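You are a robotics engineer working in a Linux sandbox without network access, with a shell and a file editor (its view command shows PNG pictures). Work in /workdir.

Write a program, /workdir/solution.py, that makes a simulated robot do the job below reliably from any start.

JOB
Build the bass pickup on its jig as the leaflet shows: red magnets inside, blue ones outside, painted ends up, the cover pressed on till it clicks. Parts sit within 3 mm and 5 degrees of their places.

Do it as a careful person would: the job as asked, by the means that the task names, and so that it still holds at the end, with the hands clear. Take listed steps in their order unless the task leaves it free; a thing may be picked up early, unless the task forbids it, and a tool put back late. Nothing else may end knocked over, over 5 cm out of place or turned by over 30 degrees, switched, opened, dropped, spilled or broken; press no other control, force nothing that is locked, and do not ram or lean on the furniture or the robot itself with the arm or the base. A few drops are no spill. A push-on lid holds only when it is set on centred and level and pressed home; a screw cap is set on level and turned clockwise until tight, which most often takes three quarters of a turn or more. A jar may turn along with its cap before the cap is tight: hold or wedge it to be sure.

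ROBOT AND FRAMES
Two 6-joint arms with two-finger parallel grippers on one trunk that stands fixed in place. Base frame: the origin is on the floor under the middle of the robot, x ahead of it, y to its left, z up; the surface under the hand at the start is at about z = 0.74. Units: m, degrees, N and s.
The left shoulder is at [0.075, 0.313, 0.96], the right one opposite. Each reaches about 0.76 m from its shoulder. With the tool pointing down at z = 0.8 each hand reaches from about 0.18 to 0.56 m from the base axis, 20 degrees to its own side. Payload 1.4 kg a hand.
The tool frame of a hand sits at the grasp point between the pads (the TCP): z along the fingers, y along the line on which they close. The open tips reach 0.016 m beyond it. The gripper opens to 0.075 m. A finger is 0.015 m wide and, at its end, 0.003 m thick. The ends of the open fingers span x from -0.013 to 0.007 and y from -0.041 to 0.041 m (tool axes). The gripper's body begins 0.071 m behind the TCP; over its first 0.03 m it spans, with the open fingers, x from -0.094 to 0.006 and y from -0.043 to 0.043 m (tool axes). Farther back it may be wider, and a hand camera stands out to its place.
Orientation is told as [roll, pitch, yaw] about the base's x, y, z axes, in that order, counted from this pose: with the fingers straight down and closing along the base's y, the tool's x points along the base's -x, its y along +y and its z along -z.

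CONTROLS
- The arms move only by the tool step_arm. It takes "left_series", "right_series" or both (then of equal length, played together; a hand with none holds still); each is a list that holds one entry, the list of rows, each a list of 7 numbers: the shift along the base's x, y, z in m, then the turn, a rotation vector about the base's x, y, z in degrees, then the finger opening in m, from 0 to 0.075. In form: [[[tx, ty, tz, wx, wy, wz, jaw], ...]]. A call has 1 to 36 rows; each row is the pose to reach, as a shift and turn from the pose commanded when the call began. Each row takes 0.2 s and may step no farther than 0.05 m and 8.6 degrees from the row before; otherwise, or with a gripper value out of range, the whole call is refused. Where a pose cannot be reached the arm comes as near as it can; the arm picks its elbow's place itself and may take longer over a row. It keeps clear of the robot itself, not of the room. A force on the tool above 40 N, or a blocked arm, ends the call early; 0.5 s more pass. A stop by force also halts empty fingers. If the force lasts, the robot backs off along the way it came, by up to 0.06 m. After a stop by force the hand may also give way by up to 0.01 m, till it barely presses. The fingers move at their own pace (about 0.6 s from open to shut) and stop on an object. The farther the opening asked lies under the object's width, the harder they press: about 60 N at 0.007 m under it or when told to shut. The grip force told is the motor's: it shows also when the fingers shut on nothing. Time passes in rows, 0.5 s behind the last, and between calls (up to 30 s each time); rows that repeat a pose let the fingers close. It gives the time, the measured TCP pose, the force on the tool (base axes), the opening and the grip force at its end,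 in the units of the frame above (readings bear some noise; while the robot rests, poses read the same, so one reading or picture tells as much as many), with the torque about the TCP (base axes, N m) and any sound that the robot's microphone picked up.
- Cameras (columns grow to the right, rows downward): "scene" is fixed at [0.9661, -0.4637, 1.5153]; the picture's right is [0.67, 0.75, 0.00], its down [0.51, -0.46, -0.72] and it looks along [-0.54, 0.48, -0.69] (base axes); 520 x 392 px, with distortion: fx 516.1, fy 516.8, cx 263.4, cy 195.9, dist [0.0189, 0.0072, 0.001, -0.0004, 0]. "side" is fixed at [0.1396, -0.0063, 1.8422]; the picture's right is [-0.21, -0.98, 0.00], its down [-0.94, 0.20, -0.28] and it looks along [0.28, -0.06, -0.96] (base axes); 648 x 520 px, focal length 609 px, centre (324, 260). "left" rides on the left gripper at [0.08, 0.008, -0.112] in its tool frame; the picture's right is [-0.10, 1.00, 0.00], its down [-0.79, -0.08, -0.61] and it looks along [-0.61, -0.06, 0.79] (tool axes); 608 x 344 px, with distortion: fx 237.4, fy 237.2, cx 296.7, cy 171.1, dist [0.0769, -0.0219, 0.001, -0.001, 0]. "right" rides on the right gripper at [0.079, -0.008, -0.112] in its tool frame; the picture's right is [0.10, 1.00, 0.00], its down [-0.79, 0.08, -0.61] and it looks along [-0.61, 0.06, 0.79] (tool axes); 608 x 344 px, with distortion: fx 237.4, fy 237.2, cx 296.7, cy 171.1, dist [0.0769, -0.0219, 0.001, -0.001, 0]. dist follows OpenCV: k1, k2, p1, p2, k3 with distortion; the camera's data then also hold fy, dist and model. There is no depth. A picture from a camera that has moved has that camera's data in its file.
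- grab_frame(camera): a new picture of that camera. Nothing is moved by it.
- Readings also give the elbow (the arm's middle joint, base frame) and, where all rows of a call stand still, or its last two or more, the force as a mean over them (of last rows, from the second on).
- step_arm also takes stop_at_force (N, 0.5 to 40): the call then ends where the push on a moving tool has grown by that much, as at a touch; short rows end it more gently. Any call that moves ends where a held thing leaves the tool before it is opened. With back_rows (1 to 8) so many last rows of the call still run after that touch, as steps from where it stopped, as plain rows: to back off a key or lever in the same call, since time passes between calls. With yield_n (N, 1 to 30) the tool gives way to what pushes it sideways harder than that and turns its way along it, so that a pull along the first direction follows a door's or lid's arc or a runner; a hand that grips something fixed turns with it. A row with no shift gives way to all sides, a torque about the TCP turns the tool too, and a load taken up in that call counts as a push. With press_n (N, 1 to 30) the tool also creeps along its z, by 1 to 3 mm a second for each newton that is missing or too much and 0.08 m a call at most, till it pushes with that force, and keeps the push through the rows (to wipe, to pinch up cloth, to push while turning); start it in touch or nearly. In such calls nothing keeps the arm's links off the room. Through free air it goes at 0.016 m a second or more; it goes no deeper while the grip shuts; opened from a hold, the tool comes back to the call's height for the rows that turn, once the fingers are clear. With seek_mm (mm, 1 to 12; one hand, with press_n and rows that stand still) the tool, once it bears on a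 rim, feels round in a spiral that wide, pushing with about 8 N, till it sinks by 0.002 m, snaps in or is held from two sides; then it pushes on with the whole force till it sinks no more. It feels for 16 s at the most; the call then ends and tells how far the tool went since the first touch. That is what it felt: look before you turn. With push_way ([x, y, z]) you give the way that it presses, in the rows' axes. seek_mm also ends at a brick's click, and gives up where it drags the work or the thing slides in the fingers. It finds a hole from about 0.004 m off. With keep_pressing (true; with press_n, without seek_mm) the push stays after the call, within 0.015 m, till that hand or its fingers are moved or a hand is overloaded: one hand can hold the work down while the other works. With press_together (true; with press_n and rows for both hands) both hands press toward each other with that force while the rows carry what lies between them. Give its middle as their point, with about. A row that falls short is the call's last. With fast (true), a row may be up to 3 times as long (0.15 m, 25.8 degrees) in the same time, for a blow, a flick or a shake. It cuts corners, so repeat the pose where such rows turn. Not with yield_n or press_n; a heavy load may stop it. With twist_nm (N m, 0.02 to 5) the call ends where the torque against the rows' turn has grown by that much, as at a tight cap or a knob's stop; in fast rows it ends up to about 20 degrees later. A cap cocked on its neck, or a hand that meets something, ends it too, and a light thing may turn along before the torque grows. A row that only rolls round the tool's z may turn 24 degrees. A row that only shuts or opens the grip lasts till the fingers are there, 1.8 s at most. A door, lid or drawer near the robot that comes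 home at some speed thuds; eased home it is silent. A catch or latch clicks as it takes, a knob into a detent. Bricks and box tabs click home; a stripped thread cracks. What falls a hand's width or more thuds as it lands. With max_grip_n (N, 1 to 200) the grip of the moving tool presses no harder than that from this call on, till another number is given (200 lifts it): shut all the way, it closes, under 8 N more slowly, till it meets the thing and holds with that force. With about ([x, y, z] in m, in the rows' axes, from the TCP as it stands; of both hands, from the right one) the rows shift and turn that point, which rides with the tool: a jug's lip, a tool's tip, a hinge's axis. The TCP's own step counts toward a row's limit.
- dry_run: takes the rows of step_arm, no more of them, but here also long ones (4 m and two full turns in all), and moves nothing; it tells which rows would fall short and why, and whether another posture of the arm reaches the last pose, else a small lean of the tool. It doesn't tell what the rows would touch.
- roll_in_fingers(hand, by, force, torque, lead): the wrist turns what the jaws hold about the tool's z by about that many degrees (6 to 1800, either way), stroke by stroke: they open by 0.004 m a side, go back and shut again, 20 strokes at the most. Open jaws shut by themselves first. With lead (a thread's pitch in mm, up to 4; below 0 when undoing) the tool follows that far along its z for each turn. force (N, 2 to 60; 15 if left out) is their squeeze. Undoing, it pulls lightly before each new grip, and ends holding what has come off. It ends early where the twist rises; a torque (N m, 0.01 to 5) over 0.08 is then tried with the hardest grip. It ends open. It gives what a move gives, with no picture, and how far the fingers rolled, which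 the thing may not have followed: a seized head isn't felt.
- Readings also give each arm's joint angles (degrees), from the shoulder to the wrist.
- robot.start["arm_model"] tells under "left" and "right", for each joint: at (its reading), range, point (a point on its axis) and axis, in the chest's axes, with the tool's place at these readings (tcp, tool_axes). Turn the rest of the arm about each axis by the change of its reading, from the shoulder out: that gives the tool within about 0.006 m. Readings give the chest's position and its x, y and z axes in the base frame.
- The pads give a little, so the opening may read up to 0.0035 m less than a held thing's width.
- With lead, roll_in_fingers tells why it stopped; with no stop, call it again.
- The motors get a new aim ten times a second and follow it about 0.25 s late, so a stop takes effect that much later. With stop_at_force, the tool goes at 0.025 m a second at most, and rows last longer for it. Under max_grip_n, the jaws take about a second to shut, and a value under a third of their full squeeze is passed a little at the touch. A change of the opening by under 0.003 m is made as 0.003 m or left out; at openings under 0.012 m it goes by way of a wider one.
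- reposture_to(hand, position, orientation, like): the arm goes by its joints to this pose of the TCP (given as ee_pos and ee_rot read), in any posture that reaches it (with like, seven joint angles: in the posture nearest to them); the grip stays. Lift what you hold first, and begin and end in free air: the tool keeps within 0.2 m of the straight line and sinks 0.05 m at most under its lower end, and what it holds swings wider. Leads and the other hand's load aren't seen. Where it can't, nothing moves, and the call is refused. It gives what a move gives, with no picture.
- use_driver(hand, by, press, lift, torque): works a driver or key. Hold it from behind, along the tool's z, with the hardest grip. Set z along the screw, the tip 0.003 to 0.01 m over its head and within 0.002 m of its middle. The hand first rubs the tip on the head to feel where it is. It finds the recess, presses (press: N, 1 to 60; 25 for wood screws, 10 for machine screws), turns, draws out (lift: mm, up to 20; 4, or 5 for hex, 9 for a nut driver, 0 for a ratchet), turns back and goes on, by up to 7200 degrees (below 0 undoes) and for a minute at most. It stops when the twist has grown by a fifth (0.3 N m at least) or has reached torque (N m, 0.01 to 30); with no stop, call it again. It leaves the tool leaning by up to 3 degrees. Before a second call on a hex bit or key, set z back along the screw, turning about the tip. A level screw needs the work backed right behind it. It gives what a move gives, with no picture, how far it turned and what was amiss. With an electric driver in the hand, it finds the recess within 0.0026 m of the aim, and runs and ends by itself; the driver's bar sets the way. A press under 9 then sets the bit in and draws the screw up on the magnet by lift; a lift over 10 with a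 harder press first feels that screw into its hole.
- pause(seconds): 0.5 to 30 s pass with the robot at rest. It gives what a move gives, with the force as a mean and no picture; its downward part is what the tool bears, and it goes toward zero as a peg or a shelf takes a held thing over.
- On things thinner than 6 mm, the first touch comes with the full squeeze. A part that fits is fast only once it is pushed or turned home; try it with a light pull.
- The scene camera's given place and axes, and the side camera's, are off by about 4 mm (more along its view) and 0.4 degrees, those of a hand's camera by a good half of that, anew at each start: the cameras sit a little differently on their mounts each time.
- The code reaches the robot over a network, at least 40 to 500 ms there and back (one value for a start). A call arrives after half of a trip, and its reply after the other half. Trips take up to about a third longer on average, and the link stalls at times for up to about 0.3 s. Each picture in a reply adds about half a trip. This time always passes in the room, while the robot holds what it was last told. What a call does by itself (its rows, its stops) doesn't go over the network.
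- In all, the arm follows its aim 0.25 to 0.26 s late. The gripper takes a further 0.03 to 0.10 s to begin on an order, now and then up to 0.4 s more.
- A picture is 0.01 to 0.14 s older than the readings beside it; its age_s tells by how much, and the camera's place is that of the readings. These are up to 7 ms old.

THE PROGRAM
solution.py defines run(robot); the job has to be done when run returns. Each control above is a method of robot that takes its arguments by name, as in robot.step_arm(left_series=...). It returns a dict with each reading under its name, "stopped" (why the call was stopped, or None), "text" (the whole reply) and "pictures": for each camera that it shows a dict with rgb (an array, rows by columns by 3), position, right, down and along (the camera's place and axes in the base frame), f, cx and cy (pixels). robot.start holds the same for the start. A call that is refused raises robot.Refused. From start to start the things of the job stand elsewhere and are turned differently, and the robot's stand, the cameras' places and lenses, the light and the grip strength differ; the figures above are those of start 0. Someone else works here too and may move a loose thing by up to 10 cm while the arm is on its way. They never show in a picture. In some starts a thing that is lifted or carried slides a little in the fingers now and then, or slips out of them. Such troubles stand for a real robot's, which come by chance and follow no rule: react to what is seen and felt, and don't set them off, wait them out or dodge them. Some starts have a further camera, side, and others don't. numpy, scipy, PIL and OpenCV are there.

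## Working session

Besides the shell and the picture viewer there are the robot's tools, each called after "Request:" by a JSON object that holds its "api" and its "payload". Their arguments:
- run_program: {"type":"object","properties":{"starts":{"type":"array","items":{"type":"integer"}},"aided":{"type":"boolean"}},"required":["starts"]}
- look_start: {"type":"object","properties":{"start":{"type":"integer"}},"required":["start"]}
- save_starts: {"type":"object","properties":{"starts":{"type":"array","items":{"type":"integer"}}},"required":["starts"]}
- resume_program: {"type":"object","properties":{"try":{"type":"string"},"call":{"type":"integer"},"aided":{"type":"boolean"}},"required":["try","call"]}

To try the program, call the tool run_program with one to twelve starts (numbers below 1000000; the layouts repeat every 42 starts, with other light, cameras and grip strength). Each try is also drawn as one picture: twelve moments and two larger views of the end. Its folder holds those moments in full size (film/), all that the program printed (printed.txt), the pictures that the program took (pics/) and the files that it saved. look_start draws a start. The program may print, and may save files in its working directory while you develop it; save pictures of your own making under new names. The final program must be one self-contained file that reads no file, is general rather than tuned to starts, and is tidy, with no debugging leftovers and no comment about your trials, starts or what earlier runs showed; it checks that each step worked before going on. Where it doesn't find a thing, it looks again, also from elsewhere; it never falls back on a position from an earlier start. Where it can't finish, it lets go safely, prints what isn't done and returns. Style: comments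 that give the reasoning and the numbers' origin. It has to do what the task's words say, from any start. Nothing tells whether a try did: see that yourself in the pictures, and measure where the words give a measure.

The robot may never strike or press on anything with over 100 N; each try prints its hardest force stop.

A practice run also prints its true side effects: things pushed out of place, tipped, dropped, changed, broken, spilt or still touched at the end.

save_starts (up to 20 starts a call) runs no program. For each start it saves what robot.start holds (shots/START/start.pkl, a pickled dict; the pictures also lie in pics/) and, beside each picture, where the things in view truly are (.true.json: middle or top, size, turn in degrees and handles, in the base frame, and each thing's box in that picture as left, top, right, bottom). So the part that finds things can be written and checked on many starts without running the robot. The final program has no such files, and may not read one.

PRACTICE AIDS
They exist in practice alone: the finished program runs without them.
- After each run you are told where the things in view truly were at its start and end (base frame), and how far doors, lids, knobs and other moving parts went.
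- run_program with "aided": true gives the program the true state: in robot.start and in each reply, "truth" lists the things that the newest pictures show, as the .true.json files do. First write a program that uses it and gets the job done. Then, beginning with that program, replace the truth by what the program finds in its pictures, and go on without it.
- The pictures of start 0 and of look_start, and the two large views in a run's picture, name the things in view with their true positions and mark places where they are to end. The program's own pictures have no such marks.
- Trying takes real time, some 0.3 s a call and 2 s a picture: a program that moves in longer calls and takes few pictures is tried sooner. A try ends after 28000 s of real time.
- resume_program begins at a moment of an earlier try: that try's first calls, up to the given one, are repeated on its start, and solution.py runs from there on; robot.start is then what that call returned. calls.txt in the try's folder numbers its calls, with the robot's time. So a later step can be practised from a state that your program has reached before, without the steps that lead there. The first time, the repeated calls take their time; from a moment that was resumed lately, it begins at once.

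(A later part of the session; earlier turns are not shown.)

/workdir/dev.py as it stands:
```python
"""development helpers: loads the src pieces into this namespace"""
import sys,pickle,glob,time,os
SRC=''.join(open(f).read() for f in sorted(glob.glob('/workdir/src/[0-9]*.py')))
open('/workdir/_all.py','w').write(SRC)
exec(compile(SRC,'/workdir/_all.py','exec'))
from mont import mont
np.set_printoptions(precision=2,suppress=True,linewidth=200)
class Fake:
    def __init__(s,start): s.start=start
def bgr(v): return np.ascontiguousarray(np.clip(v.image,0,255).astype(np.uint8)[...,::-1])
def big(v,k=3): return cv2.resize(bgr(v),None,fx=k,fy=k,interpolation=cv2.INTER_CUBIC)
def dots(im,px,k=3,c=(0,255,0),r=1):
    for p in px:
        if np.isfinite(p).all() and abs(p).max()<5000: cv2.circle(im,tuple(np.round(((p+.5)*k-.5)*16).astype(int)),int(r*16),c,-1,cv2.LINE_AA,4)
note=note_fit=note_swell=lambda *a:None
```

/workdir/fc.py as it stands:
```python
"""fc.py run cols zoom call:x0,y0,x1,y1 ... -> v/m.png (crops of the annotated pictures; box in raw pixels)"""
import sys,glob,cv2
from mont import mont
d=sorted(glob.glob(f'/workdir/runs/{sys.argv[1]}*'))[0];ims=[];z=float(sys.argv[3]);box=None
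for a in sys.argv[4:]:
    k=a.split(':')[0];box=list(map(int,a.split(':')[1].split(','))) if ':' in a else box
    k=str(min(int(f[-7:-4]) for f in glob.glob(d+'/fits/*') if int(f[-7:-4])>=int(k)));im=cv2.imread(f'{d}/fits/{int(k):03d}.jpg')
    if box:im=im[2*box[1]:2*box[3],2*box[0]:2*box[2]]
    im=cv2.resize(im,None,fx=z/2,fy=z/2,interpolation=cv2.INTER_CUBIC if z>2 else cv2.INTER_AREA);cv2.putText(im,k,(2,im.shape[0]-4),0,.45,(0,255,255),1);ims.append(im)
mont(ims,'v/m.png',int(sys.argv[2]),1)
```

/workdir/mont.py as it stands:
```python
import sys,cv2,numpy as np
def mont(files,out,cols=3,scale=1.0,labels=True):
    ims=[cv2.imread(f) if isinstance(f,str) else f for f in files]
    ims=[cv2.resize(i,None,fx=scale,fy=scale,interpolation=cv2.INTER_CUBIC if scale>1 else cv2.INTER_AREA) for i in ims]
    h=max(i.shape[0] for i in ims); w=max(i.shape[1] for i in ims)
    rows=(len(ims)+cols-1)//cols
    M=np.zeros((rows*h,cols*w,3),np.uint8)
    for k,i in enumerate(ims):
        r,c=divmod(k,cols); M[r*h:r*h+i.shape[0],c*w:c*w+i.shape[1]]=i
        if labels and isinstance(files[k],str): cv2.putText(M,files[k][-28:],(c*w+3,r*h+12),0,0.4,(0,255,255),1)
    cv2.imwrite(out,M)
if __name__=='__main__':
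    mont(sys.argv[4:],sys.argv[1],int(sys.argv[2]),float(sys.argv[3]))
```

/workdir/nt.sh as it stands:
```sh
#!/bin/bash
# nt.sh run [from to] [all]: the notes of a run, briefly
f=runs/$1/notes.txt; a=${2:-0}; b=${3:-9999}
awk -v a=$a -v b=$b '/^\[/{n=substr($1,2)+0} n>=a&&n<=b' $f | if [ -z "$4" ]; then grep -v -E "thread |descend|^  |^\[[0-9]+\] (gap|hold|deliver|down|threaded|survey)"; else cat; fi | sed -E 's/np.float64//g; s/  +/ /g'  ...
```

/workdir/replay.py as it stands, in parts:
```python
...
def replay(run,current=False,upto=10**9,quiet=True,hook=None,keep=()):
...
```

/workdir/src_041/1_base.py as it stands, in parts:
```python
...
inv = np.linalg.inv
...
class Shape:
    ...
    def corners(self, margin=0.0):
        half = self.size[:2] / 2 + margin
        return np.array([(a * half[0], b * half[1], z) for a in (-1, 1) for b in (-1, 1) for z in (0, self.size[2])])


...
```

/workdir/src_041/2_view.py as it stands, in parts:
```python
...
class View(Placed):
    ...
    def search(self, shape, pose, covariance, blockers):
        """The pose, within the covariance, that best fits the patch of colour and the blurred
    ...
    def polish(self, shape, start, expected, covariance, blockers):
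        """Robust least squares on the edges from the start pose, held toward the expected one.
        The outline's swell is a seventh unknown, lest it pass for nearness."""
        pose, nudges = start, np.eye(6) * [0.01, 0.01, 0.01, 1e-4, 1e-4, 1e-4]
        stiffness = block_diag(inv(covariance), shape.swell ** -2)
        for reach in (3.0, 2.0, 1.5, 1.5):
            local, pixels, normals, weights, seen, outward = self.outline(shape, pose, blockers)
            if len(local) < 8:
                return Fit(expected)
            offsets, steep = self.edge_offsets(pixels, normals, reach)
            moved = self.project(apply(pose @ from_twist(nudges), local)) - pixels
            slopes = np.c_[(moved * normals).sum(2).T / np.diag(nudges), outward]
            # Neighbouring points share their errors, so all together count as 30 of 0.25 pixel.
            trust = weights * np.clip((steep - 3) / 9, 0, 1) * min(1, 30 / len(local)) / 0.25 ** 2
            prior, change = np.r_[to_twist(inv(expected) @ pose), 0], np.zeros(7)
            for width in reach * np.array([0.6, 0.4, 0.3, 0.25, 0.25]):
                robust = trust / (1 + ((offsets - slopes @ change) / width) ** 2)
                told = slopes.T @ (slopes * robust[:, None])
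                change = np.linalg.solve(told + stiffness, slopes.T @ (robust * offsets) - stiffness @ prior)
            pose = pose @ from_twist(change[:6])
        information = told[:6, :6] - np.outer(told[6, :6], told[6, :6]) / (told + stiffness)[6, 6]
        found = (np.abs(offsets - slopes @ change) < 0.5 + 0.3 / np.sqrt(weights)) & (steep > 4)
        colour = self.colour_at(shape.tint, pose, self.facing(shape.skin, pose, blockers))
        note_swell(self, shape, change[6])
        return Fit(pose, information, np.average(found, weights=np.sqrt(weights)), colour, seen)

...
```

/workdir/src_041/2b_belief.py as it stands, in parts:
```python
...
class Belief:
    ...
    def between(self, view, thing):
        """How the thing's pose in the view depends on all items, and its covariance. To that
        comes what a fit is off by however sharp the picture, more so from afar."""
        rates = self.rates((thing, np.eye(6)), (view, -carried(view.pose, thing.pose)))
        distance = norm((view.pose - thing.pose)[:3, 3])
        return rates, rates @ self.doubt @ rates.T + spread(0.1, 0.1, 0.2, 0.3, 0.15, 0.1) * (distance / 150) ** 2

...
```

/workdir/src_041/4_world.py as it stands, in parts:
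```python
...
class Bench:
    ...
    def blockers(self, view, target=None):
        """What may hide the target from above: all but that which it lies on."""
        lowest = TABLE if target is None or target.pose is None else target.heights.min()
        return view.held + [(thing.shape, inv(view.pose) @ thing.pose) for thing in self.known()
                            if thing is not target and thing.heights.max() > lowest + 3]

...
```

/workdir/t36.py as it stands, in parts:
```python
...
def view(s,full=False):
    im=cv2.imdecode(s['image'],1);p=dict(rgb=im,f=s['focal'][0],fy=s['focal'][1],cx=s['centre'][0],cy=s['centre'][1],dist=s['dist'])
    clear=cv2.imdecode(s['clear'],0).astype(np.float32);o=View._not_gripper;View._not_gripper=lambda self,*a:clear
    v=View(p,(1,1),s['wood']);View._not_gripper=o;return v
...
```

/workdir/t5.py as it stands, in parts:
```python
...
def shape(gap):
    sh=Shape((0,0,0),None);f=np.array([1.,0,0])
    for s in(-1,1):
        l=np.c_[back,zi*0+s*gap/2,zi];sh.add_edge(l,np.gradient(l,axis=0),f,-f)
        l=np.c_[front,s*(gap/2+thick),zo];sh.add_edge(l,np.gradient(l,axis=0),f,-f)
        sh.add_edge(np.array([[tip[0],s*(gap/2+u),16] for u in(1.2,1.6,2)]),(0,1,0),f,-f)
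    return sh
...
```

View /workdir/v/m.png

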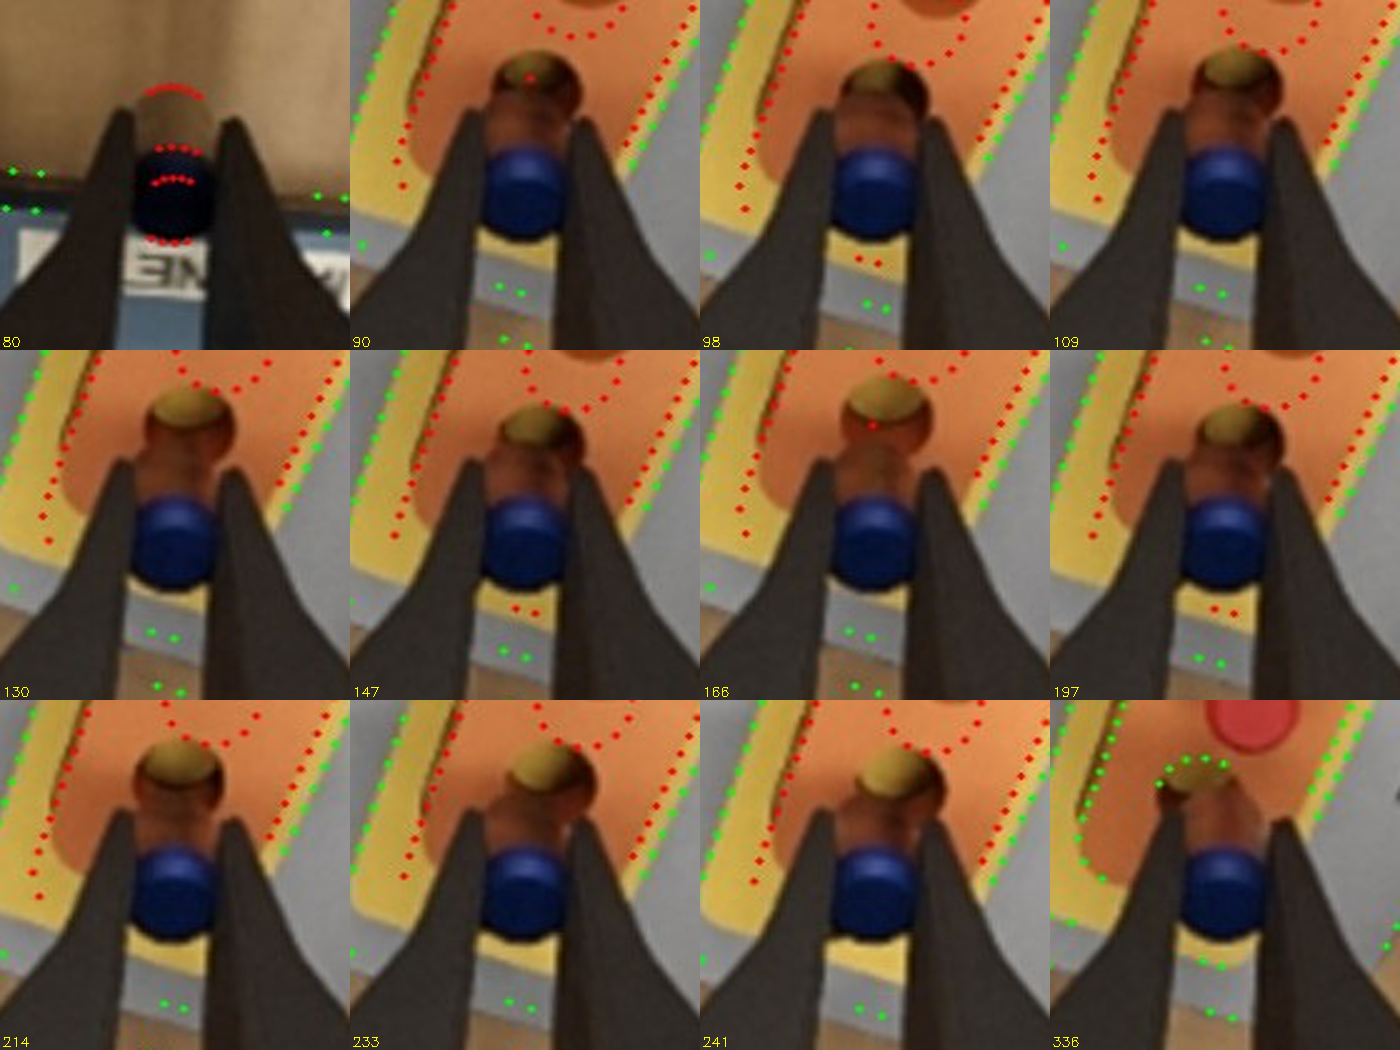

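```bash
cd /workdir && python fc.py 041_start207 3 2.2 71:200,10,410,220 82 84 86 90 103 122 160 210; grep -n "def note_fit" -A32 devwrap.py
```

```text
66:def note_fit(view, shape, fit):
67-    view.__dict__.setdefault("fits", []).append((shape, fit, ()))
68-
69-
70-_look = Arm.look
71-
72-
73-def _draw(view):
74-    k = 2
75-    im = cv2.resize(np.ascontiguousarray(np.clip(view.image, 0, 255).astype(np.uint8)[..., ::-1]), None, fx=k, fy=k, interpolation=cv2.INTER_CUBIC)
76-    row = 0
77-    for shape, fit, blockers in getattr(view, "fits", [])[-12:]:
78-        if fit.seen > 0:
79-            c = (0, 255, 0) if fit.good else (0, 0, 255)
80-            for p in view.outline(shape, fit.pose, blockers)[1]:
81-                cv2.circle(im, tuple(np.round(((p + .5) * k - .5) * 16).astype(int)), 14, c, -1, cv2.LINE_AA, 4)
82-            row += 1
83-            cv2.putText(im, f"{shape.colour} e{fit.edges:.2f} c{fit.colour:.2f} s{fit.seen:.2f} z{fit.surprise:.0f}", (4, 18 * row), 0, 0.55, c, 1, cv2.LINE_AA)
84-    _os.makedirs("fits", exist_ok=True)
85-    cv2.imwrite(f"fits/{view.call:03d}.jpg", im, [cv2.IMWRITE_JPEG_QUALITY, 88])
86-
87-
88-def _logged_look(self):
89-    if DRAW and _STATE.get("view") is not None:
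90-        _draw(_STATE["view"])
91-    view = _look(self)
92-    view.call, _STATE["view"] = _STATE["calls"], view
93-    return view
94-
95-
96-Arm.look = _logged_look
97-_run = run
98-
```

View /workdir/v/m.png

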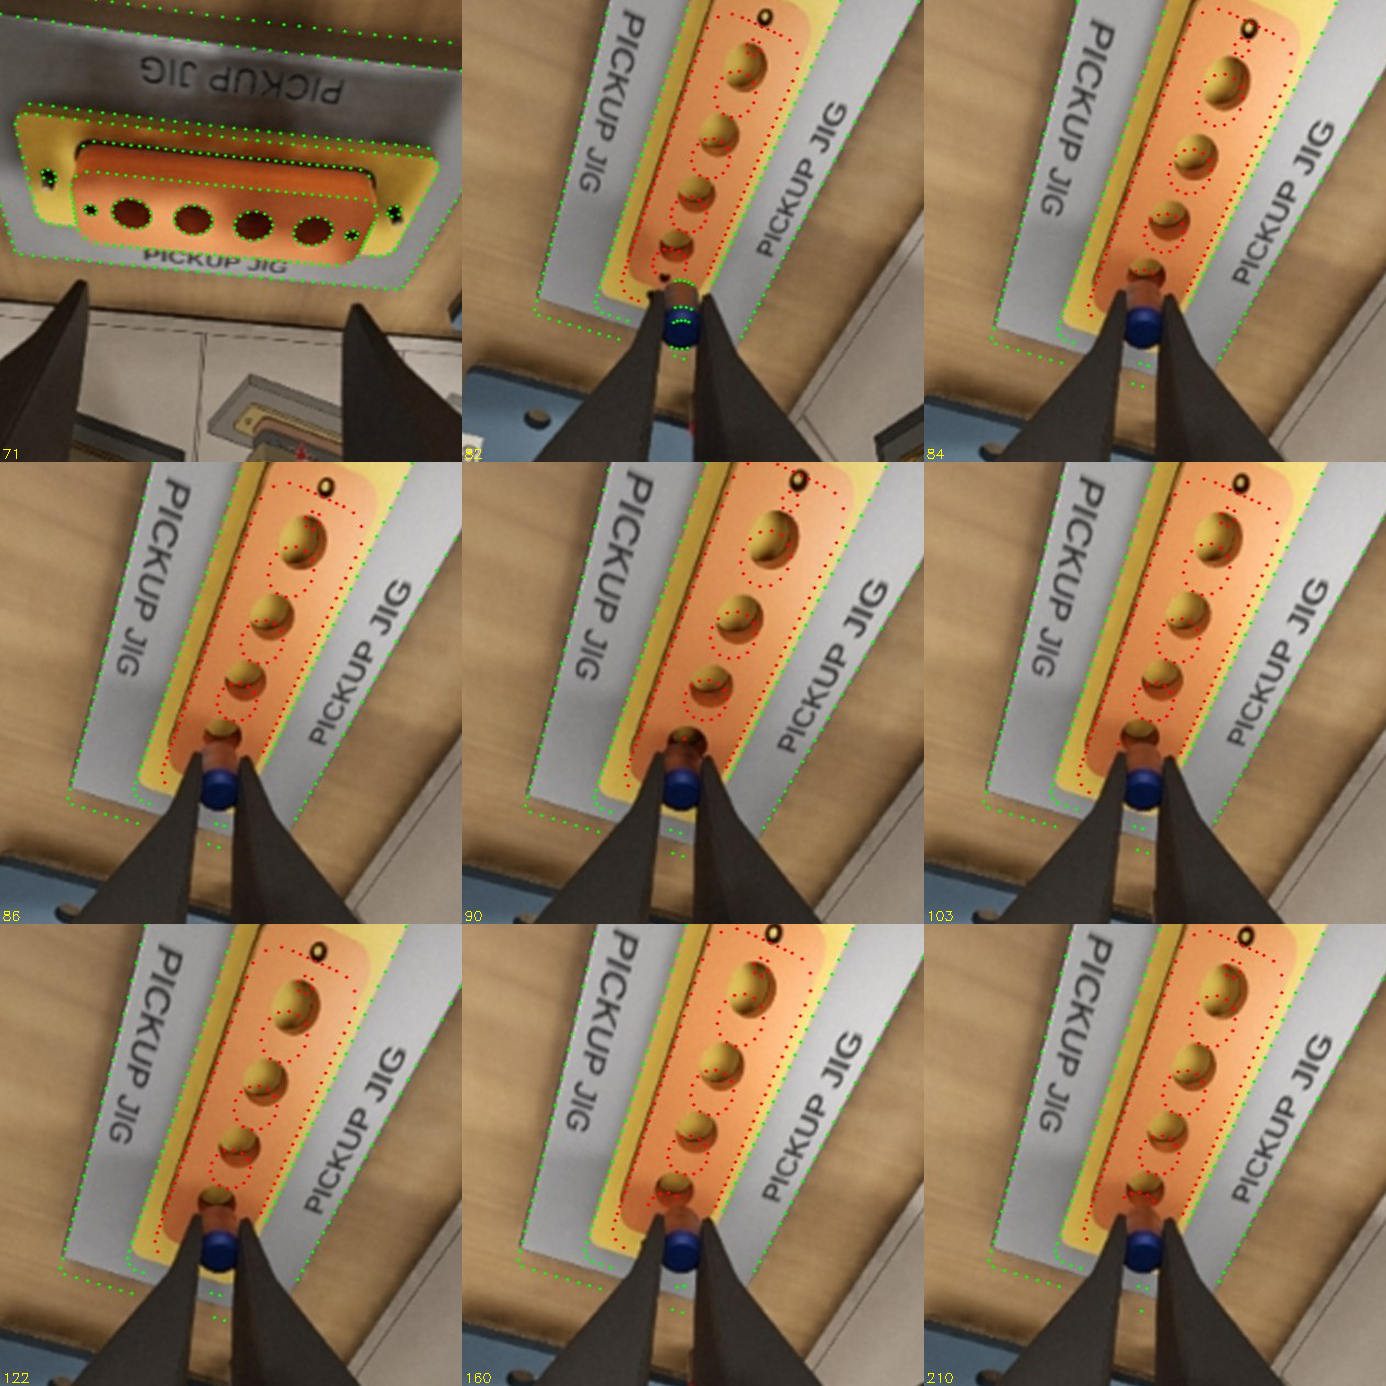

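```bash
cd /workdir && cat replay.py; sed -n 1,66p devwrap.py; sed -n 96,140p devwrap.py; python fc.py 041_start207 2 1.15 73:0,0,608,344 75 77 80 82 84
```

```text
"""replay(run): runs the run's own solution.py (or the present src) against its log, keeping all views"""
import sys,glob,pickle,os,cv2
def replay(run,current=False,upto=10**9,quiet=True,hook=None,keep=()):
    d=sorted(glob.glob(f'/workdir/runs/{run}*'))[0];L=pickle.load(open(d+'/log.pkl','rb'));g={'__name__':'sol'}
    src=''.join(open(f).read() for f in sorted(glob.glob('/workdir/src/[0-9]*.py'))+['/workdir/devwrap.py']) if current else open(d+'/solution.py').read()
    exec(compile(src,'sol','exec'),g);g['DRAW']=False;g['_STATE']['replay']=True
    if quiet:g['print']=lambda *a,**k:None
    def unpack(r):
        r=dict(r);r['pictures']={c:dict(p,rgb=cv2.imdecode(p['rgb'],1)) for c,p in r['pictures'].items()};return r
    class End(BaseException):pass
    class R:
        start=unpack(L[0][2]);k=0;Refused=type('Refused',(Exception,),{})
        def __getattr__(s,n):
            def call(**kw):
                R.k+=1
                if R.k>=len(L) or R.k>upto or L[R.k][0]!=n:raise End()
                return unpack(L[R.k][2])
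            return call
    V={};ol=g['Arm'].look
    def look(self):
        v=ol(self);v.arm=self
        if R.k in keep:V[R.k]=v
        return v
    g['Arm'].look=look
    oi=g['Builder'].__init__
    def init(self,r):g['builder']=self;oi(self,r)
    g['Builder'].__init__=init
    if hook:hook(g)
    try:g['run'](R())
    except End:pass
    g['V']=V;g['L']=L;g['k']=R.k
    return g


# ================================================================ development wrapper
import pickle as _pickle, time as _time, traceback as _tb, os as _os
np.set_printoptions(precision=2, suppress=True, linewidth=170, floatmode="fixed")
_STATE = {"calls": 0, "log": [], "shots": 0}
DRAW = True


def note(*items):
    if items[0] == "slabs" and max([f[1] for f in items[2]], default=0) == 0:
        return
    out = []
    for i in items:
        if isinstance(i, np.ndarray) and i.shape == (6,) and not (items[-1] is i and items[0] == "thread"):
            i = i / [1, 1, 1, DEG, DEG, DEG]
        out.append(f"{i:.2f}" if isinstance(i, float) else str(i))
    print(f"[{_STATE['calls']}]", *out, flush=True, file=_STATE.get("out"))


def describe(r):
    T = r.tool
    return (f"{r.arm.name} c{r.cost:.1f} lean{np.arcsin(-r.grasp[0, 2] * np.sign(r.grasp[1, 1])) / DEG:.0f} x{point(r.grasp, FINGERTIP)[0]:.0f} "
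            f"z{point(r.grasp, FINGERTIP)[2]:.1f} yaw{np.arctan2(-T[0, 1], T[1, 1]) / DEG:.0f}" + ("" if r.seat.entry else f" ->rest {r.seat.pose[:2, 3].round()}"))


def _pack(reply):
    reply = dict(reply)
    reply["pictures"] = {c: dict(p, rgb=cv2.imencode(".png", p["rgb"])[1]) for c, p in (reply.get("pictures") or {}).items()}
    return reply


class _Logged:
    def __init__(self, robot):
        self.robot, self.start, self.Refused = robot, robot.start, robot.Refused
        _STATE["log"].append(("start", {}, _pack(robot.start)))

    def __getattr__(self, name):
        def call(**kw):
            reply = getattr(self.robot, name)(**kw)
            _STATE["calls"] += 1
            _STATE["log"].append((name, kw, _pack(reply)))
            if reply.get("stopped") or any(w in reply["text"] for w in ("click", "thud", "crack", "sound", "heard", "out of reach")):
                note("!!", reply.get("stopped"), "|", [l[:200] for l in reply["text"].split("\n") if not l.startswith(("left_", "right_", "chest", "t:", "stopped")) and "joints allow" not in l])
            return reply
        return call


_fit, _polish = View.fit, View.polish


def _logged_fit(self, shape, expected, covariance, blockers=()):
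    fit = _fit(self, shape, expected, covariance, blockers)
    fit.swell = getattr(self, "swell", 0)
    self.__dict__.setdefault("fits", []).append((shape, fit, blockers))
    return fit


View.fit = _logged_fit


def note_swell(view, shape, swell):
    view.swell = swell


def note_fit(view, shape, fit):
Arm.look = _logged_look
_run = run


def run(robot):
    t0 = _time.process_time()
    _out = open("notes.txt", "w") if not _STATE.get("replay") else None
    _STATE["out"] = _out
    try:
        _run(_Logged(robot))
    except Exception:
        print(_tb.format_exc()[-400:])
    finally:
        if DRAW and _STATE.get("view") is not None:
            _draw(_STATE["view"])
        if not _STATE.get("replay"):
            _pickle.dump(_STATE["log"], open("log.pkl", "wb"))
        print(f"cpu {_time.process_time() - t0:.0f} s, calls {_STATE['calls']}, t {_STATE['log'][-1][2].get('t')}")


def _keep_surveys(g, folder):
    """saves what each round of a survey starts from"""
    find, survey, st = g["Bench"].find_slabs, g["Builder"].survey, {}
    def things(b): return [b.jig] + b.boards + b.plates + b.magnets
    def _survey(self):
        st["first"] = None
        survey(self)
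    def _find(self, views):
        if st["first"] is None:
            st["first"] = [(t.pose, t.former, t.shape.kind) for t in things(self)]
        find(self, views)
        _os.makedirs(folder, exist_ok=True)
        _pickle.dump(dict(views=[dict(call=v.call, pose=v.pose, clear=np.packbits(v.clear > 0), wood=v.wood) for v in views], things=st["first"],
                          leaflet=self.leaflet and (self.leaflet.pose, self.leaflet.shape.size)), open(f"{folder}/{g['_STATE']['calls']:04d}.pkl", "wb"))
    g["Bench"].find_slabs, g["Builder"].survey = _find, _survey


if __name__ != "sol":
    _keep_surveys(globals(), "surveys")
```

View /workdir/v/m.png

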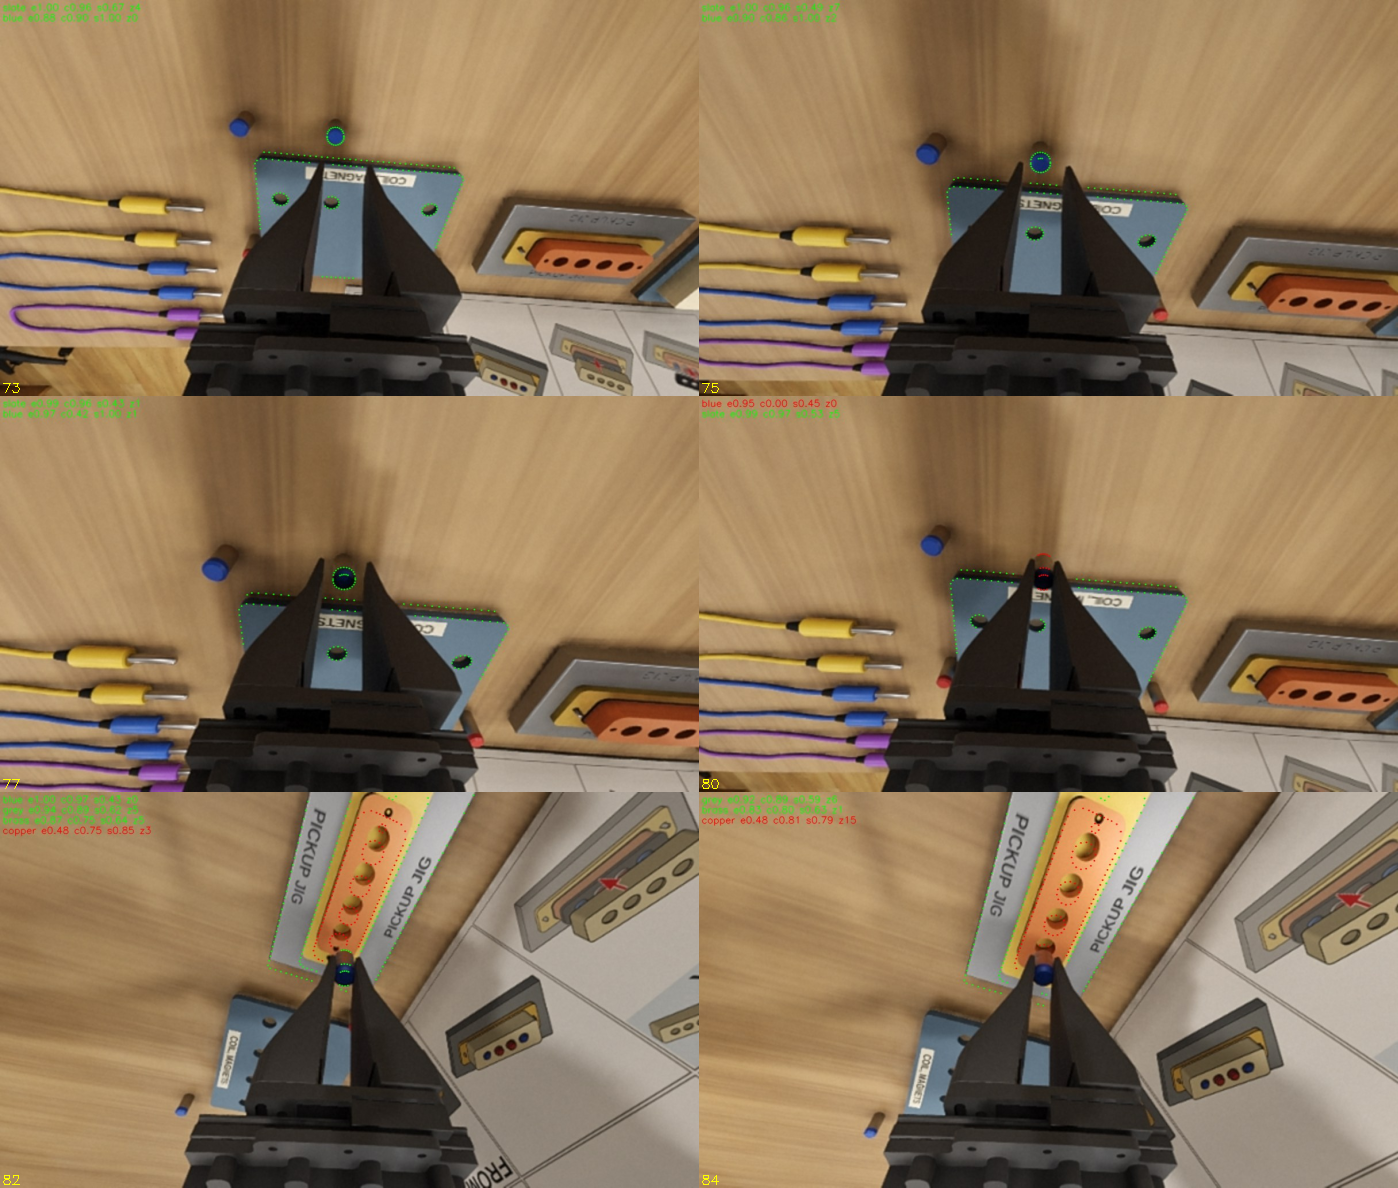

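```bash
cd /workdir && cat > t66.py <<'EOF'
"""t66.py cur|own run...: fits of seated things that are well in sight but rejected"""
import sys,numpy as np
from replay import replay
cur=sys.argv[1]=='cur'
for run in sys.argv[2:]:
    run,_,upto=run.partition(':');rec=[]
    def hook(g):
        om=g['Bench'].measure
        def measure(self,view,thing,start=None,slack=np.zeros((6,6))):
            cov=self.belief.between(view,thing)[1];exp=np.linalg.inv(view.pose)@thing.pose
            f=om(self,view,thing,start,slack)
            b=g['builder']
            if thing is self.jig or thing in b.seated.values():
                rec.append((view.call,thing.name,f.good,f.edges,f.colour,f.seen,f.surprise,np.sqrt(np.diag(cov))[:3],g['to_twist'](np.linalg.inv(exp)@f.pose)[:3],len(b.seated)))
            return f
        g['Bench'].measure=measure
    g=replay(run,cur,int(upto or 10**9),hook=hook)
    bad=[r for r in rec if not r[2] and r[5]>0.4]
    print(run,'calls',g['k'],'of',len(g['L']),'fits',len(rec),'bad',len(bad),*[f"{r[0]}:{r[1][:2]}e{r[3]:.2f}s{r[5]:.1f}c{r[4]:.1f}" for r in bad[:14]],flush=True)
    if upto:
        for r in rec[-14:]:print(*[f"{x:.2f}" if isinstance(x,float) else x for x in r])
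    import pickle;pickle.dump(rec,open(f'v/rec_{sys.argv[1]}_{run}.pkl','wb'))
EOF
python t66.py own 041_start207:86; wc -l o1
```

```text
041_start207 calls 88 of 528 fits 35 bad 3 82:coe0.48s0.9c0.8 84:coe0.48s0.8c0.8 86:coe0.50s0.8c0.8
64 baseplate True 1.00 1.0 0.44 0.79 [0.24 0.20 0.47] [ 0.13 -0.07 -0.12] 1
66 jig True 0.91 1.0 0.68 1.88 [1.26 1.20 1.35] [ 0.65 -0.64 -0.53] 1
66 baseplate True 0.98 1.0 0.51 21.17 [0.22 0.20 0.44] [ 0.73 -0.30 -0.46] 1
71 jig True 0.94 0.9225502 0.99 4.86 [3.41 3.28 3.37] [-5.70  0.83  3.22] 1
71 baseplate True 0.98 0.6111111 0.79 4.29 [0.25 0.25 0.48] [ 0.26 -0.29 -0.06] 1
82 jig True 0.94 0.8947368 0.62 4.99 [3.29 3.53 3.41] [2.07 0.13 1.19] 2
82 baseplate True 0.87 0.75 0.64 5.45 [0.52 0.24 0.70] [ 0.98 -0.16 -0.45] 2
82 coil False 0.48 0.7501431 0.85 2.51 [0.38 0.31 0.57] [ 0.06 -0.44 -0.02] 2
84 jig True 0.92 0.8947368 0.59 5.71 [1.50 1.57 1.63] [ 1.99  1.51 -0.13] 2
84 baseplate True 0.83 0.8 0.63 1.44 [0.47 0.22 0.58] [-0.03 -0.12 -0.32] 2
84 coil False 0.48 0.8118199 0.79 14.70 [0.48 0.30 0.50] [-1.67 -0.49  0.21] 2
86 jig True 0.92 0.8947368 0.59 2.64 [0.74 0.68 0.80] [ 0.08 -0.18  0.49] 2
86 baseplate True 0.83 0.78571427 0.63 1.66 [0.44 0.20 0.50] [-0.14 -0.24  0.01] 2
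86 coil False 0.50 0.75106454 0.76 9.90 [0.47 0.30 0.47] [ 1.14 -0.48  0.07] 2
145 o1
```

```bash
cd /workdir && cat > t67.py <<'EOF'
"""t67.py run...: shadow test: where the search would have beaten an early return; and rejected seated things"""
import sys,numpy as np,pickle
from replay import replay
for run in sys.argv[1:]:
    rec=[];sh=[]
    def hook(g):
        om=g['Bench'].measure
        def measure(self,view,thing,start=None,slack=np.zeros((6,6))):
            cov=self.belief.between(view,thing)[1]+slack;exp=np.linalg.inv(view.pose)@thing.pose;bl=self.blockers(view,thing)
            if start is None and np.trace(cov[:3,:3])>3:
                near=view.polish(thing.shape,exp,exp,cov,bl)
                if near.edges>0.9:
                    far=view.polish(thing.shape,view.search(thing.shape,exp,cov,bl),exp,cov,bl)
                    c=thing.shape.corners();d=np.abs(g['apply'](near.pose,c)-g['apply'](far.pose,c)).max()
                    sh.append((view.call,thing.name,d,near.merit,far.merit,near.edges,far.edges,near.seen,np.trace(cov[:3,:3])))
            f=om(self,view,thing,start,slack)
            if thing is self.jig or thing in g['builder'].seated.values():
                rec.append((view.call,thing.name,f.good,f.edges,f.colour,f.seen,f.surprise))
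            return f
        g['Bench'].measure=measure
    g=replay(run,False,hook=hook)
    bad=[r for r in rec if not r[2] and r[5]>0.4]
    print(run,'calls',g['k'],'of',len(g['L']),'fits',len(rec),'bad',len(bad),*[f"{r[0]}:{r[1][:3]} e{r[3]:.2f}s{r[5]:.1f}c{r[4]:.1f}z{r[6]:.0f}" for r in bad[:8]],flush=True)
    print('   shadow',len(sh),*[f"\n     {r[0]}:{r[1]} d{r[2]:.1f} m{r[3]:.2f}->{r[4]:.2f} e{r[5]:.2f}->{r[6]:.2f} s{r[7]:.2f} tr{r[8]:.0f}" for r in sh if r[2]>1.5 and r[4]>r[3]],flush=True)
    pickle.dump((rec,sh),open(f'v/sh_{run}.pkl','wb'))
EOF
nohup python t67.py 041_start207 041_start20{0,1,2,3,4,5,6,8,9} 041_start21{0,1} > o2 2>&1 &
sleep 560; cat o2; wc -l o1
```

```text
041_start207 calls 527 of 528 fits 527 bad 72 82:coi e0.48s0.9c0.8z3 84:coi e0.48s0.8c0.8z15 86:coi e0.50s0.8c0.8z10 88:coi e0.47s0.8c0.7z12 90:coi e0.46s0.8c0.9z11 92:coi e0.47s0.8c0.8z5 96:coi e0.50s0.8c0.8z4 98:coi e0.48s0.8c0.8z4
   shadow 104 
     56:jig d4.6 m1.21->1.29 e0.97->0.99 s0.48 tr74 
     82:jig d6.4 m1.21->1.30 e0.94->1.00 s0.62 tr35 
     84:jig d5.8 m1.19->1.30 e0.92->1.00 s0.59 tr7 
     103:jig d5.7 m1.22->1.30 e0.95->1.00 s0.58 tr6 
     122:jig d5.6 m1.21->1.30 e0.94->1.00 s0.58 tr6 
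     143:jig d6.0 m1.24->1.30 e0.97->1.00 s0.58 tr6 
     160:jig d6.4 m1.21->1.30 e0.94->1.00 s0.58 tr6 
     208:jig d7.2 m1.19->1.30 e0.93->1.00 s0.61 tr9
041_start200 calls 293 of 294 fits 235 bad 0
   shadow 76 
     54:jig d5.1 m1.17->1.30 e0.93->1.00 s0.60 tr50 
     277:jig d6.1 m1.25->1.27 e0.96->0.97 s0.61 tr24
041_start201 calls 268 of 269 fits 204 bad 0
   shadow 78 
     58:jig d3.6 m1.21->1.28 e0.97->0.98 s0.48 tr74 
     93:jig d2.0 m1.21->1.23 e0.91->0.93 s0.82 tr7 
     157:jig d1.6 m1.19->1.19 e0.91->0.91 s0.88 tr28
041_start202 calls 334 of 335 fits 250 bad 0
   shadow 105 
     115:jig d1.6 m1.24->1.25 e0.95->0.96 s0.88 tr29
198 o1
```

```bash
cd /workdir && sleep 540; tail -n +21 o2; wc -l o1; cat cmp.py
```

```text
   shadow 105 
     115:jig d1.6 m1.24->1.25 e0.95->0.96 s0.88 tr29
041_start203 calls 305 of 306 fits 218 bad 0
   shadow 99 
     181:jig d2.2 m1.21->1.30 e0.92->1.00 s0.55 tr31
041_start204 calls 345 of 346 fits 228 bad 0
   shadow 101 
     22:plate board d7.3 m0.86->0.88 e1.00->1.00 s0.27 tr12 
     26:plate board d6.4 m0.84->0.89 e0.90->1.00 s0.31 tr5 
     128:jig d3.8 m1.18->1.30 e0.93->1.00 s0.60 tr35
041_start205 calls 282 of 283 fits 217 bad 0
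   shadow 80
041_start206 calls 400 of 401 fits 303 bad 5 88:bas e1.00s0.4c1.0z74 92:bas e1.00s0.4c1.0z82 96:bas e1.00s0.4c1.0z86 145:jig e0.72s0.9c0.9z84 288:jig e0.76s0.9c0.9z76
   shadow 120 
     39:jig d2.1 m1.12->1.23 e0.93->0.98 s0.42 tr28 
     41:jig d2.0 m1.14->1.21 e0.96->1.00 s0.41 tr6 
     45:jig d2.1 m1.12->1.23 e0.94->1.00 s0.41 tr4 
     88:jig d3.0 m1.27->1.30 e0.99->1.00 s0.57 tr58 
     90:jig d2.8 m1.26->1.30 e0.97->1.00 s0.59 tr11 
     92:jig d2.9 m1.27->1.30 e0.98->1.00 s0.58 tr4 
     94:jig d2.8 m1.28->1.30 e0.98->1.00 s0.55 tr3 
     96:jig d2.9 m1.25->1.30 e0.96->1.00 s0.58 tr5 
     98:jig d2.9 m1.26->1.30 e0.97->1.00 s0.58 tr3 
     107:jig d2.9 m1.30->1.30 e1.00->1.00 s0.55 tr14
217 o1
import pickle,sys,numpy as np
A={};[A.update(pickle.load(open(f,'rb'))) for f in sys.argv[1].split(',')]
B={};[B.update(pickle.load(open(f,'rb'))) for f in sys.argv[2].split(',')]
n=0
for f in sorted(set(A)&set(B)):
    n+=1;out=[]
    for X,Y,s in((A,B,'-'),(B,A,'+')):
        for name,kind,was,p in X[f]:
            if p is not None and not was and not any(q is not None and nm==name and k==kind and np.linalg.norm((p-q)[:3,3])<5 for nm,k,w,q in Y[f]):
                out.append(f"{s}{name[:9]}{'(ly)'*(kind=='lying')}{p[:3,3].round().astype(int)}t{np.degrees(np.arccos(min(1,p[2,2]))):.0f}")
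    if out:print(f[5:-4].replace('/surveys/',' '),*out)
print(n,'compared')
```

```bash
cd /workdir && python cmp.py v/base_all.pkl v/new_all.pkl; sleep 120; tail -n +46 o2
```

```text
035_start43 0491 -red magne(ly)[ 192 -182  740]t0
035_start43 0555 -red magne(ly)[ 192 -182  740]t0
035_start43 0683 -red magne(ly)[ 191 -181  740]t0
035_start58 1135 +top plate[511  55 741]t0
035_start58 1149 +top plate[513  54 739]t1
038_start11 0076 +coil[ 706 -366  750]t49
038_start11 0121 +coil[ 701 -373  757]t32
038_start11 0475 +cover[392  -7 740]t0
038_start20 0099 -coil[765 297 739]t23
193 compared
   shadow 117 
     162:jig d4.1 m1.18->1.29 e0.91->0.99 s0.72 tr6 
     208:plate board d4.0 m0.78->0.79 e0.97->1.00 s0.17 tr4
```

```bash
cd /workdir && cat t59.py svl.py; cat t57.py; grep -n "038_start11" o1
```

```text
"""slabs found in the surveys after falls, and the route that follows"""
from svl import *
import dev,t26
dev.note=lambda *a:print('    ',*a) if a[0]=='slabs' and a[1] in (part.name,"top plate") else None
for f in sys.argv[1:]:
    r,k,name=f.split(':');f=f'runs/{r[:3]}_start{r[4:]}/surveys/{int(k):04d}.pkl';B,V=load_survey(f);t0=time.time()
    part=[p for p in B.plates if p.name.startswith(name)][0];part.postures=POSTURES.get(part.shape.colour,part.postures)
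    B.find_slabs(V);B.find_magnets(V)
    print(f,part.name,part.shape.size,part.shape.tint,None if part.pose is None else (part.pose[:3,3].round(),round(yaw_of(part.pose)/DEG),round(tilt_of(part.pose)/DEG)),f"{time.time()-t0:.0f}s")
    if part.pose is None:continue
    import svl
    b=Builder(Fake(dict(svl._logs[f.split('/')[1]][0][2],pictures={c:dict(p,rgb=cv2.imdecode(p['rgb'],1)) for c,p in svl._logs[f.split('/')[1]][0][2]['pictures'].items()})))
    for seats in b.steps.values():
        for s in seats:
            for g in s.guides:g.base=B.jig if g.base is b.bench.jig else B.plates[b.bench.plates.index(g.base)]
    t0=time.time();R=plan(B,b.arms,[part],b.steps[part.name],lambda sh:0);print('  ',t26.describe(R),R.seat.pose[:3,3].round(),round(tilt_of(R.seat.pose)/DEG),f"{time.time()-t0:.0f}s")
"""loads a pickled survey into a Bench and Views of the present src"""
from dev import *
_logs={}
def load_survey(f,handled=False):
    D=pickle.load(open(f,'rb'));run=f.split('/')[-3]
    if run not in _logs:_logs.clear();_logs[run]=pickle.load(open(f'/workdir/runs/{run}/log.pkl','rb'))
    L=_logs[run];B=Bench();views=[]
    for t,(pose,former,kind) in zip([B.jig]+B.boards+B.plates+B.magnets,D['things']):
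        t.former=(former[0] if former else None) if isinstance(former,list) else former
        if t in B.plates and handled and t.former is not None:t.postures=POSTURES.get(t.shape.colour,t.postures)
        if kind=='lying':t.shape=LYING_MAGNET[t.shape.colour]
        if pose is not None:B.put(t,pose,SEATED)
    if D['leaflet']:B.leaflet=Thing('leaflet',Shape(D['leaflet'][1],None));B.put(B.leaflet,D['leaflet'][0],SEATED)
    for d in D['views']:
        p=list(L[d['call']][2]['pictures'].values())[0];v=View(dict(p,rgb=cv2.imdecode(p['rgb'],1)),None,d['wood'])
        v.clear=np.unpackbits(d['clear']).reshape(v.clear.shape).astype(np.float32);v.slopes*=v.clear[...,None];v.tones,_=v._tones(d['wood']);v.pose=d['pose'];v.call=d['call'];views.append(v)
        B.belief.add(v,spread(1,1,1,.2,.2,.2))
    return B,views
"""t57.py survey:x,y,z[:half] ...: crops round a place from the four nearest views"""
from svl import *
ims=[]
for a in sys.argv[1:]:
    r,k,p,*h=a.split(':');B,V=load_survey(f'runs/{r[:3]}_start{r[4:]}/surveys/{int(k):04d}.pkl');P=np.array(p.split(','),float);h=float(h[0]) if h else 85
    c=sorted([(norm(v.pose[:3,3]-P),v) for v in V if v.shows(apply(inv(v.pose),[P]))[0]],key=lambda x:x[0])[:4]
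    for d,v in c:
        s=int(2*h/(inv(v.pose)@np.r_[P,1])[2]*237);im=cv2.resize(cv2.getRectSubPix(bgr(v),(s,int(s*.8)),tuple(map(float,v.pixels(P)))),(350,280),interpolation=cv2.INTER_CUBIC)
        cv2.putText(im,f"{r} {v.call} d{d:.0f}",(1,12),0,.45,(0,255,255),1);ims.append(im)
    ims+=[np.zeros((280,350,3),np.uint8)]*(4-len(c))
mont(ims,'v/m.png',4,1)
142:038_start11 0015 6 11s bl[ 504 -110  740]-113
143:038_start11 0076 6 10s bl[ 502 -111  740]-116
144:038_start11 0090 12 11s co? bl[ 502 -113  740]-113
145:038_start11 0121 6 10s bl[ 501 -112  740]-116
146:038_start11 0135 12 11s co? bl[ 501 -113  740]-116
147:038_start11 0167 6 9s co? bl[ 501 -112  740]-117
148:038_start11 0181 12 13s bl[ 500 -113  740]-117
149:038_start11 0361 6 8s
150:038_start11 0416 6 8s
151:038_start11 0475 6 6s
152:038_start11 0489 12 7s
```

```bash
cd /workdir && ./nt.sh 038_start11 40 200 | head -40; python t59.py 038_11:76:coil 038_11:90:coil 038_11:181:coil; python t57.py 038_11:76:706,-366,750 038_11:121:701,-373,757 035_58:1135:511,55,741
```

```text
[42] left baseplate 0.94 -0.19 0.35
[42] route coil right c6.3 lean-48 x-18 z8.6 yaw15 ->rest [350.00 -60.00]
[53] EXP overturn
[76] lying blue 0.98 [ 502.00 -112.00 740.00] -110.00
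[90] slabs coil [((2.1), 1, array([322.00, -33.00, 745.00])), ((2.35), 1, array([323.00, -34.00, 745.00])), ((2.26), 1, array([323.00, -35.00, 743.00]
[90] press left 16.25 0.00 0.00
[98] drag coil [-0.98 0.20 0.00] [ 80.00 83.00 89.00 96.00 104.00 111.00 117.00 120.00 120.00 117.00 111.00 104.00 96.00 89.00 83.00 80.00]
[99] dragged [-0.69 0.05 -1.39]
[100] dragged [-2.27 -1.74 -0.76]
[101] dragged [-3.83 -1.55 -0.88]
[102] dragged [-4.53 -1.43 -0.96]
[103] dragged [-11.72 -0.39 -1.01]
[121] lying blue 0.97 [ 502.00 -113.00 740.00] -110.00
[135] slabs coil [((2.11), 1, array([316.00, -33.00, 744.00])), ((2.14), 1, array([316.00, -34.00, 744.00])), ((2.2), 1, array([316.00, -34.00, 746.00
[135] EXP dragged by [-8.77 2.12 3.32]
[135] route coil left c7.0 lean-48 x-10 z8.6 yaw-46 ->rest [350.00 60.00]
[147] slid [ 16.64 -0.81 -14.30 -0.44 11.57 0.52] [ 16.87 0.66 -14.38 -0.47 11.54 -0.34]
[167] lying blue 0.97 [ 501.00 -113.00 740.00] -110.00
[181] slabs coil [((2.72), 0, array([350.00, 98.00, 742.00])), ((2.72), 0, array([350.00, 99.00, 742.00])), ((2.72), 0, array([350.00, 98.00, 744.00])
[181] route coil right c4.4 lean-40 x-10 z7.8 yaw90
     slabs top plate [(np.float64(1.57), 0, array([568., 206., 756.])), (np.float64(1.55), 0, array([569., 209., 754.])), (np.float64(1.48), 0, array([568., 206., 757.])), (np.float64(1.43), 0, array([570., 206., 753.])), (np.float64(1.01), 0, array([571., 211., 753.])), (np.float64(0.32), 0, array([589., 218., 748.])), (np.float64(1.43), 0, array([566., 206., 758.])), (np.float64(1.43), 0, array([568., 206., 756.])), (np.float64(2.37), 0, array([567., 206., 757.])), (np.float64(2.33), 0, array([568., 208., 755.])), (np.float64(2.07), 0, array([567., 205., 758.]))]
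     slabs coil [(np.float64(0.49), 0, array([ 709., -366.,  753.]))]
runs/038_start11/surveys/0076.pkl coil [94.6  29.25 14.  ] copper (array([ 709., -365.,  754.]), -103, 31) 12s
   r99.0 l28 x-2 z3.0 [560.  -6. 761.] 0 12s
     slabs top plate [(np.float64(2.36), 0, array([326., -35., 750.])), (np.float64(2.39), 0, array([326., -36., 750.])), (np.float64(2.03), 0, array([326., -34., 750.])), (np.float64(1.9), 0, array([568., 205., 755.])), (np.float64(1.92), 0, array([569., 208., 754.])), (np.float64(0.98), 0, array([572., 203., 754.])), (np.float64(1.67), 0, array([570., 205., 753.])), (np.float64(1.26), 0, array([570., 210., 752.])), (np.float64(0.98), 0, array([576., 213., 751.])), (np.float64(2.88), 0, array([567., 205., 756.])), (np.float64(2.83), 0, array([568., 207., 755.])), (np.float64(2.23), 0, array([571., 208., 756.]))]
     slabs coil [(np.float64(2.12), 1, array([325., -34., 743.])), (np.float64(2.35), 1, array([325., -35., 743.])), (np.float64(2.23), 1, array([324., -35., 742.])), (np.float64(2.24), 1, array([325., -34., 742.])), (np.float64(2.35), 1, array([325., -35., 743.])), (np.float64(2.08), 1, array([324., -36., 742.])), (np.float64(2.26), 1, array([325., -34., 742.])), (np.float64(2.21), 1, array([324., -34., 740.]))]
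runs/038_start11/surveys/0090.pkl coil [94.6  29.25 14.  ] black (array([324., -35., 742.]), -46, 2) 15s
   l6.1 l-44 x-18 z3.0 REST [350.  60. 789.] 112 24s
     slabs top plate [(np.float64(1.93), 0, array([567., 204., 755.])), (np.float64(1.96), 0, array([568., 208., 754.])), (np.float64(1.93), 0, array([569., 204., 755.])), (np.float64(1.39), 0, array([569., 204., 753.])), (np.float64(1.23), 0, array([569., 210., 752.])), (np.float64(0.56), 0, array([573., 213., 748.])), (np.float64(1.66), 0, array([565., 204., 757.])), (np.float64(0.76), 0, array([549., 205., 756.])), (np.float64(1.67), 0, array([566., 205., 756.])), (np.float64(2.89), 0, array([566., 204., 756.])), (np.float64(2.95), 0, array([567., 206., 755.])), (np.float64(2.87), 0, array([568., 204., 756.]))]
     slabs coil [(np.float64(2.72), 0, array([351.,  99., 742.])), (np.float64(2.72), 0, array([351., 100., 742.])), (np.float64(2.72), 0, array([350.,  98., 743.])), (np.float64(2.72), 0, array([351., 100., 742.])), (np.float64(2.72), 0, array([351.,  99., 741.])), (np.float64(2.72), 0, array([350.,  98., 742.])), (np.float64(2.55), 0, array([351.,  98., 742.])), (np.float64(2.54), 0, array([350.,  97., 744.])), (np.float64(2.54), 0, array([351., 100., 741.])), (np.float64(1.32), 2, array([341.,  94., 742.])), (np.float64(1.32), 2, array([341.,  94., 742.])), (np.float64(1.31), 2, array([341.,  94., 741.])), (np.float64(1.31), 2, array([341., 106., 743.])), (np.float64(1.34), 2, array([341.,  95., 741.])), (np.float64(1.33), 2, array([341.,  94., 743.]))]
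runs/038_start11/surveys/0181.pkl coil [94.6  29.25 14.  ] copper (array([351.,  99., 741.]), -91, 2) 17s
   r4.4 l-40 x-10 z3.0 [558.  -7. 761.] 0 2s
```

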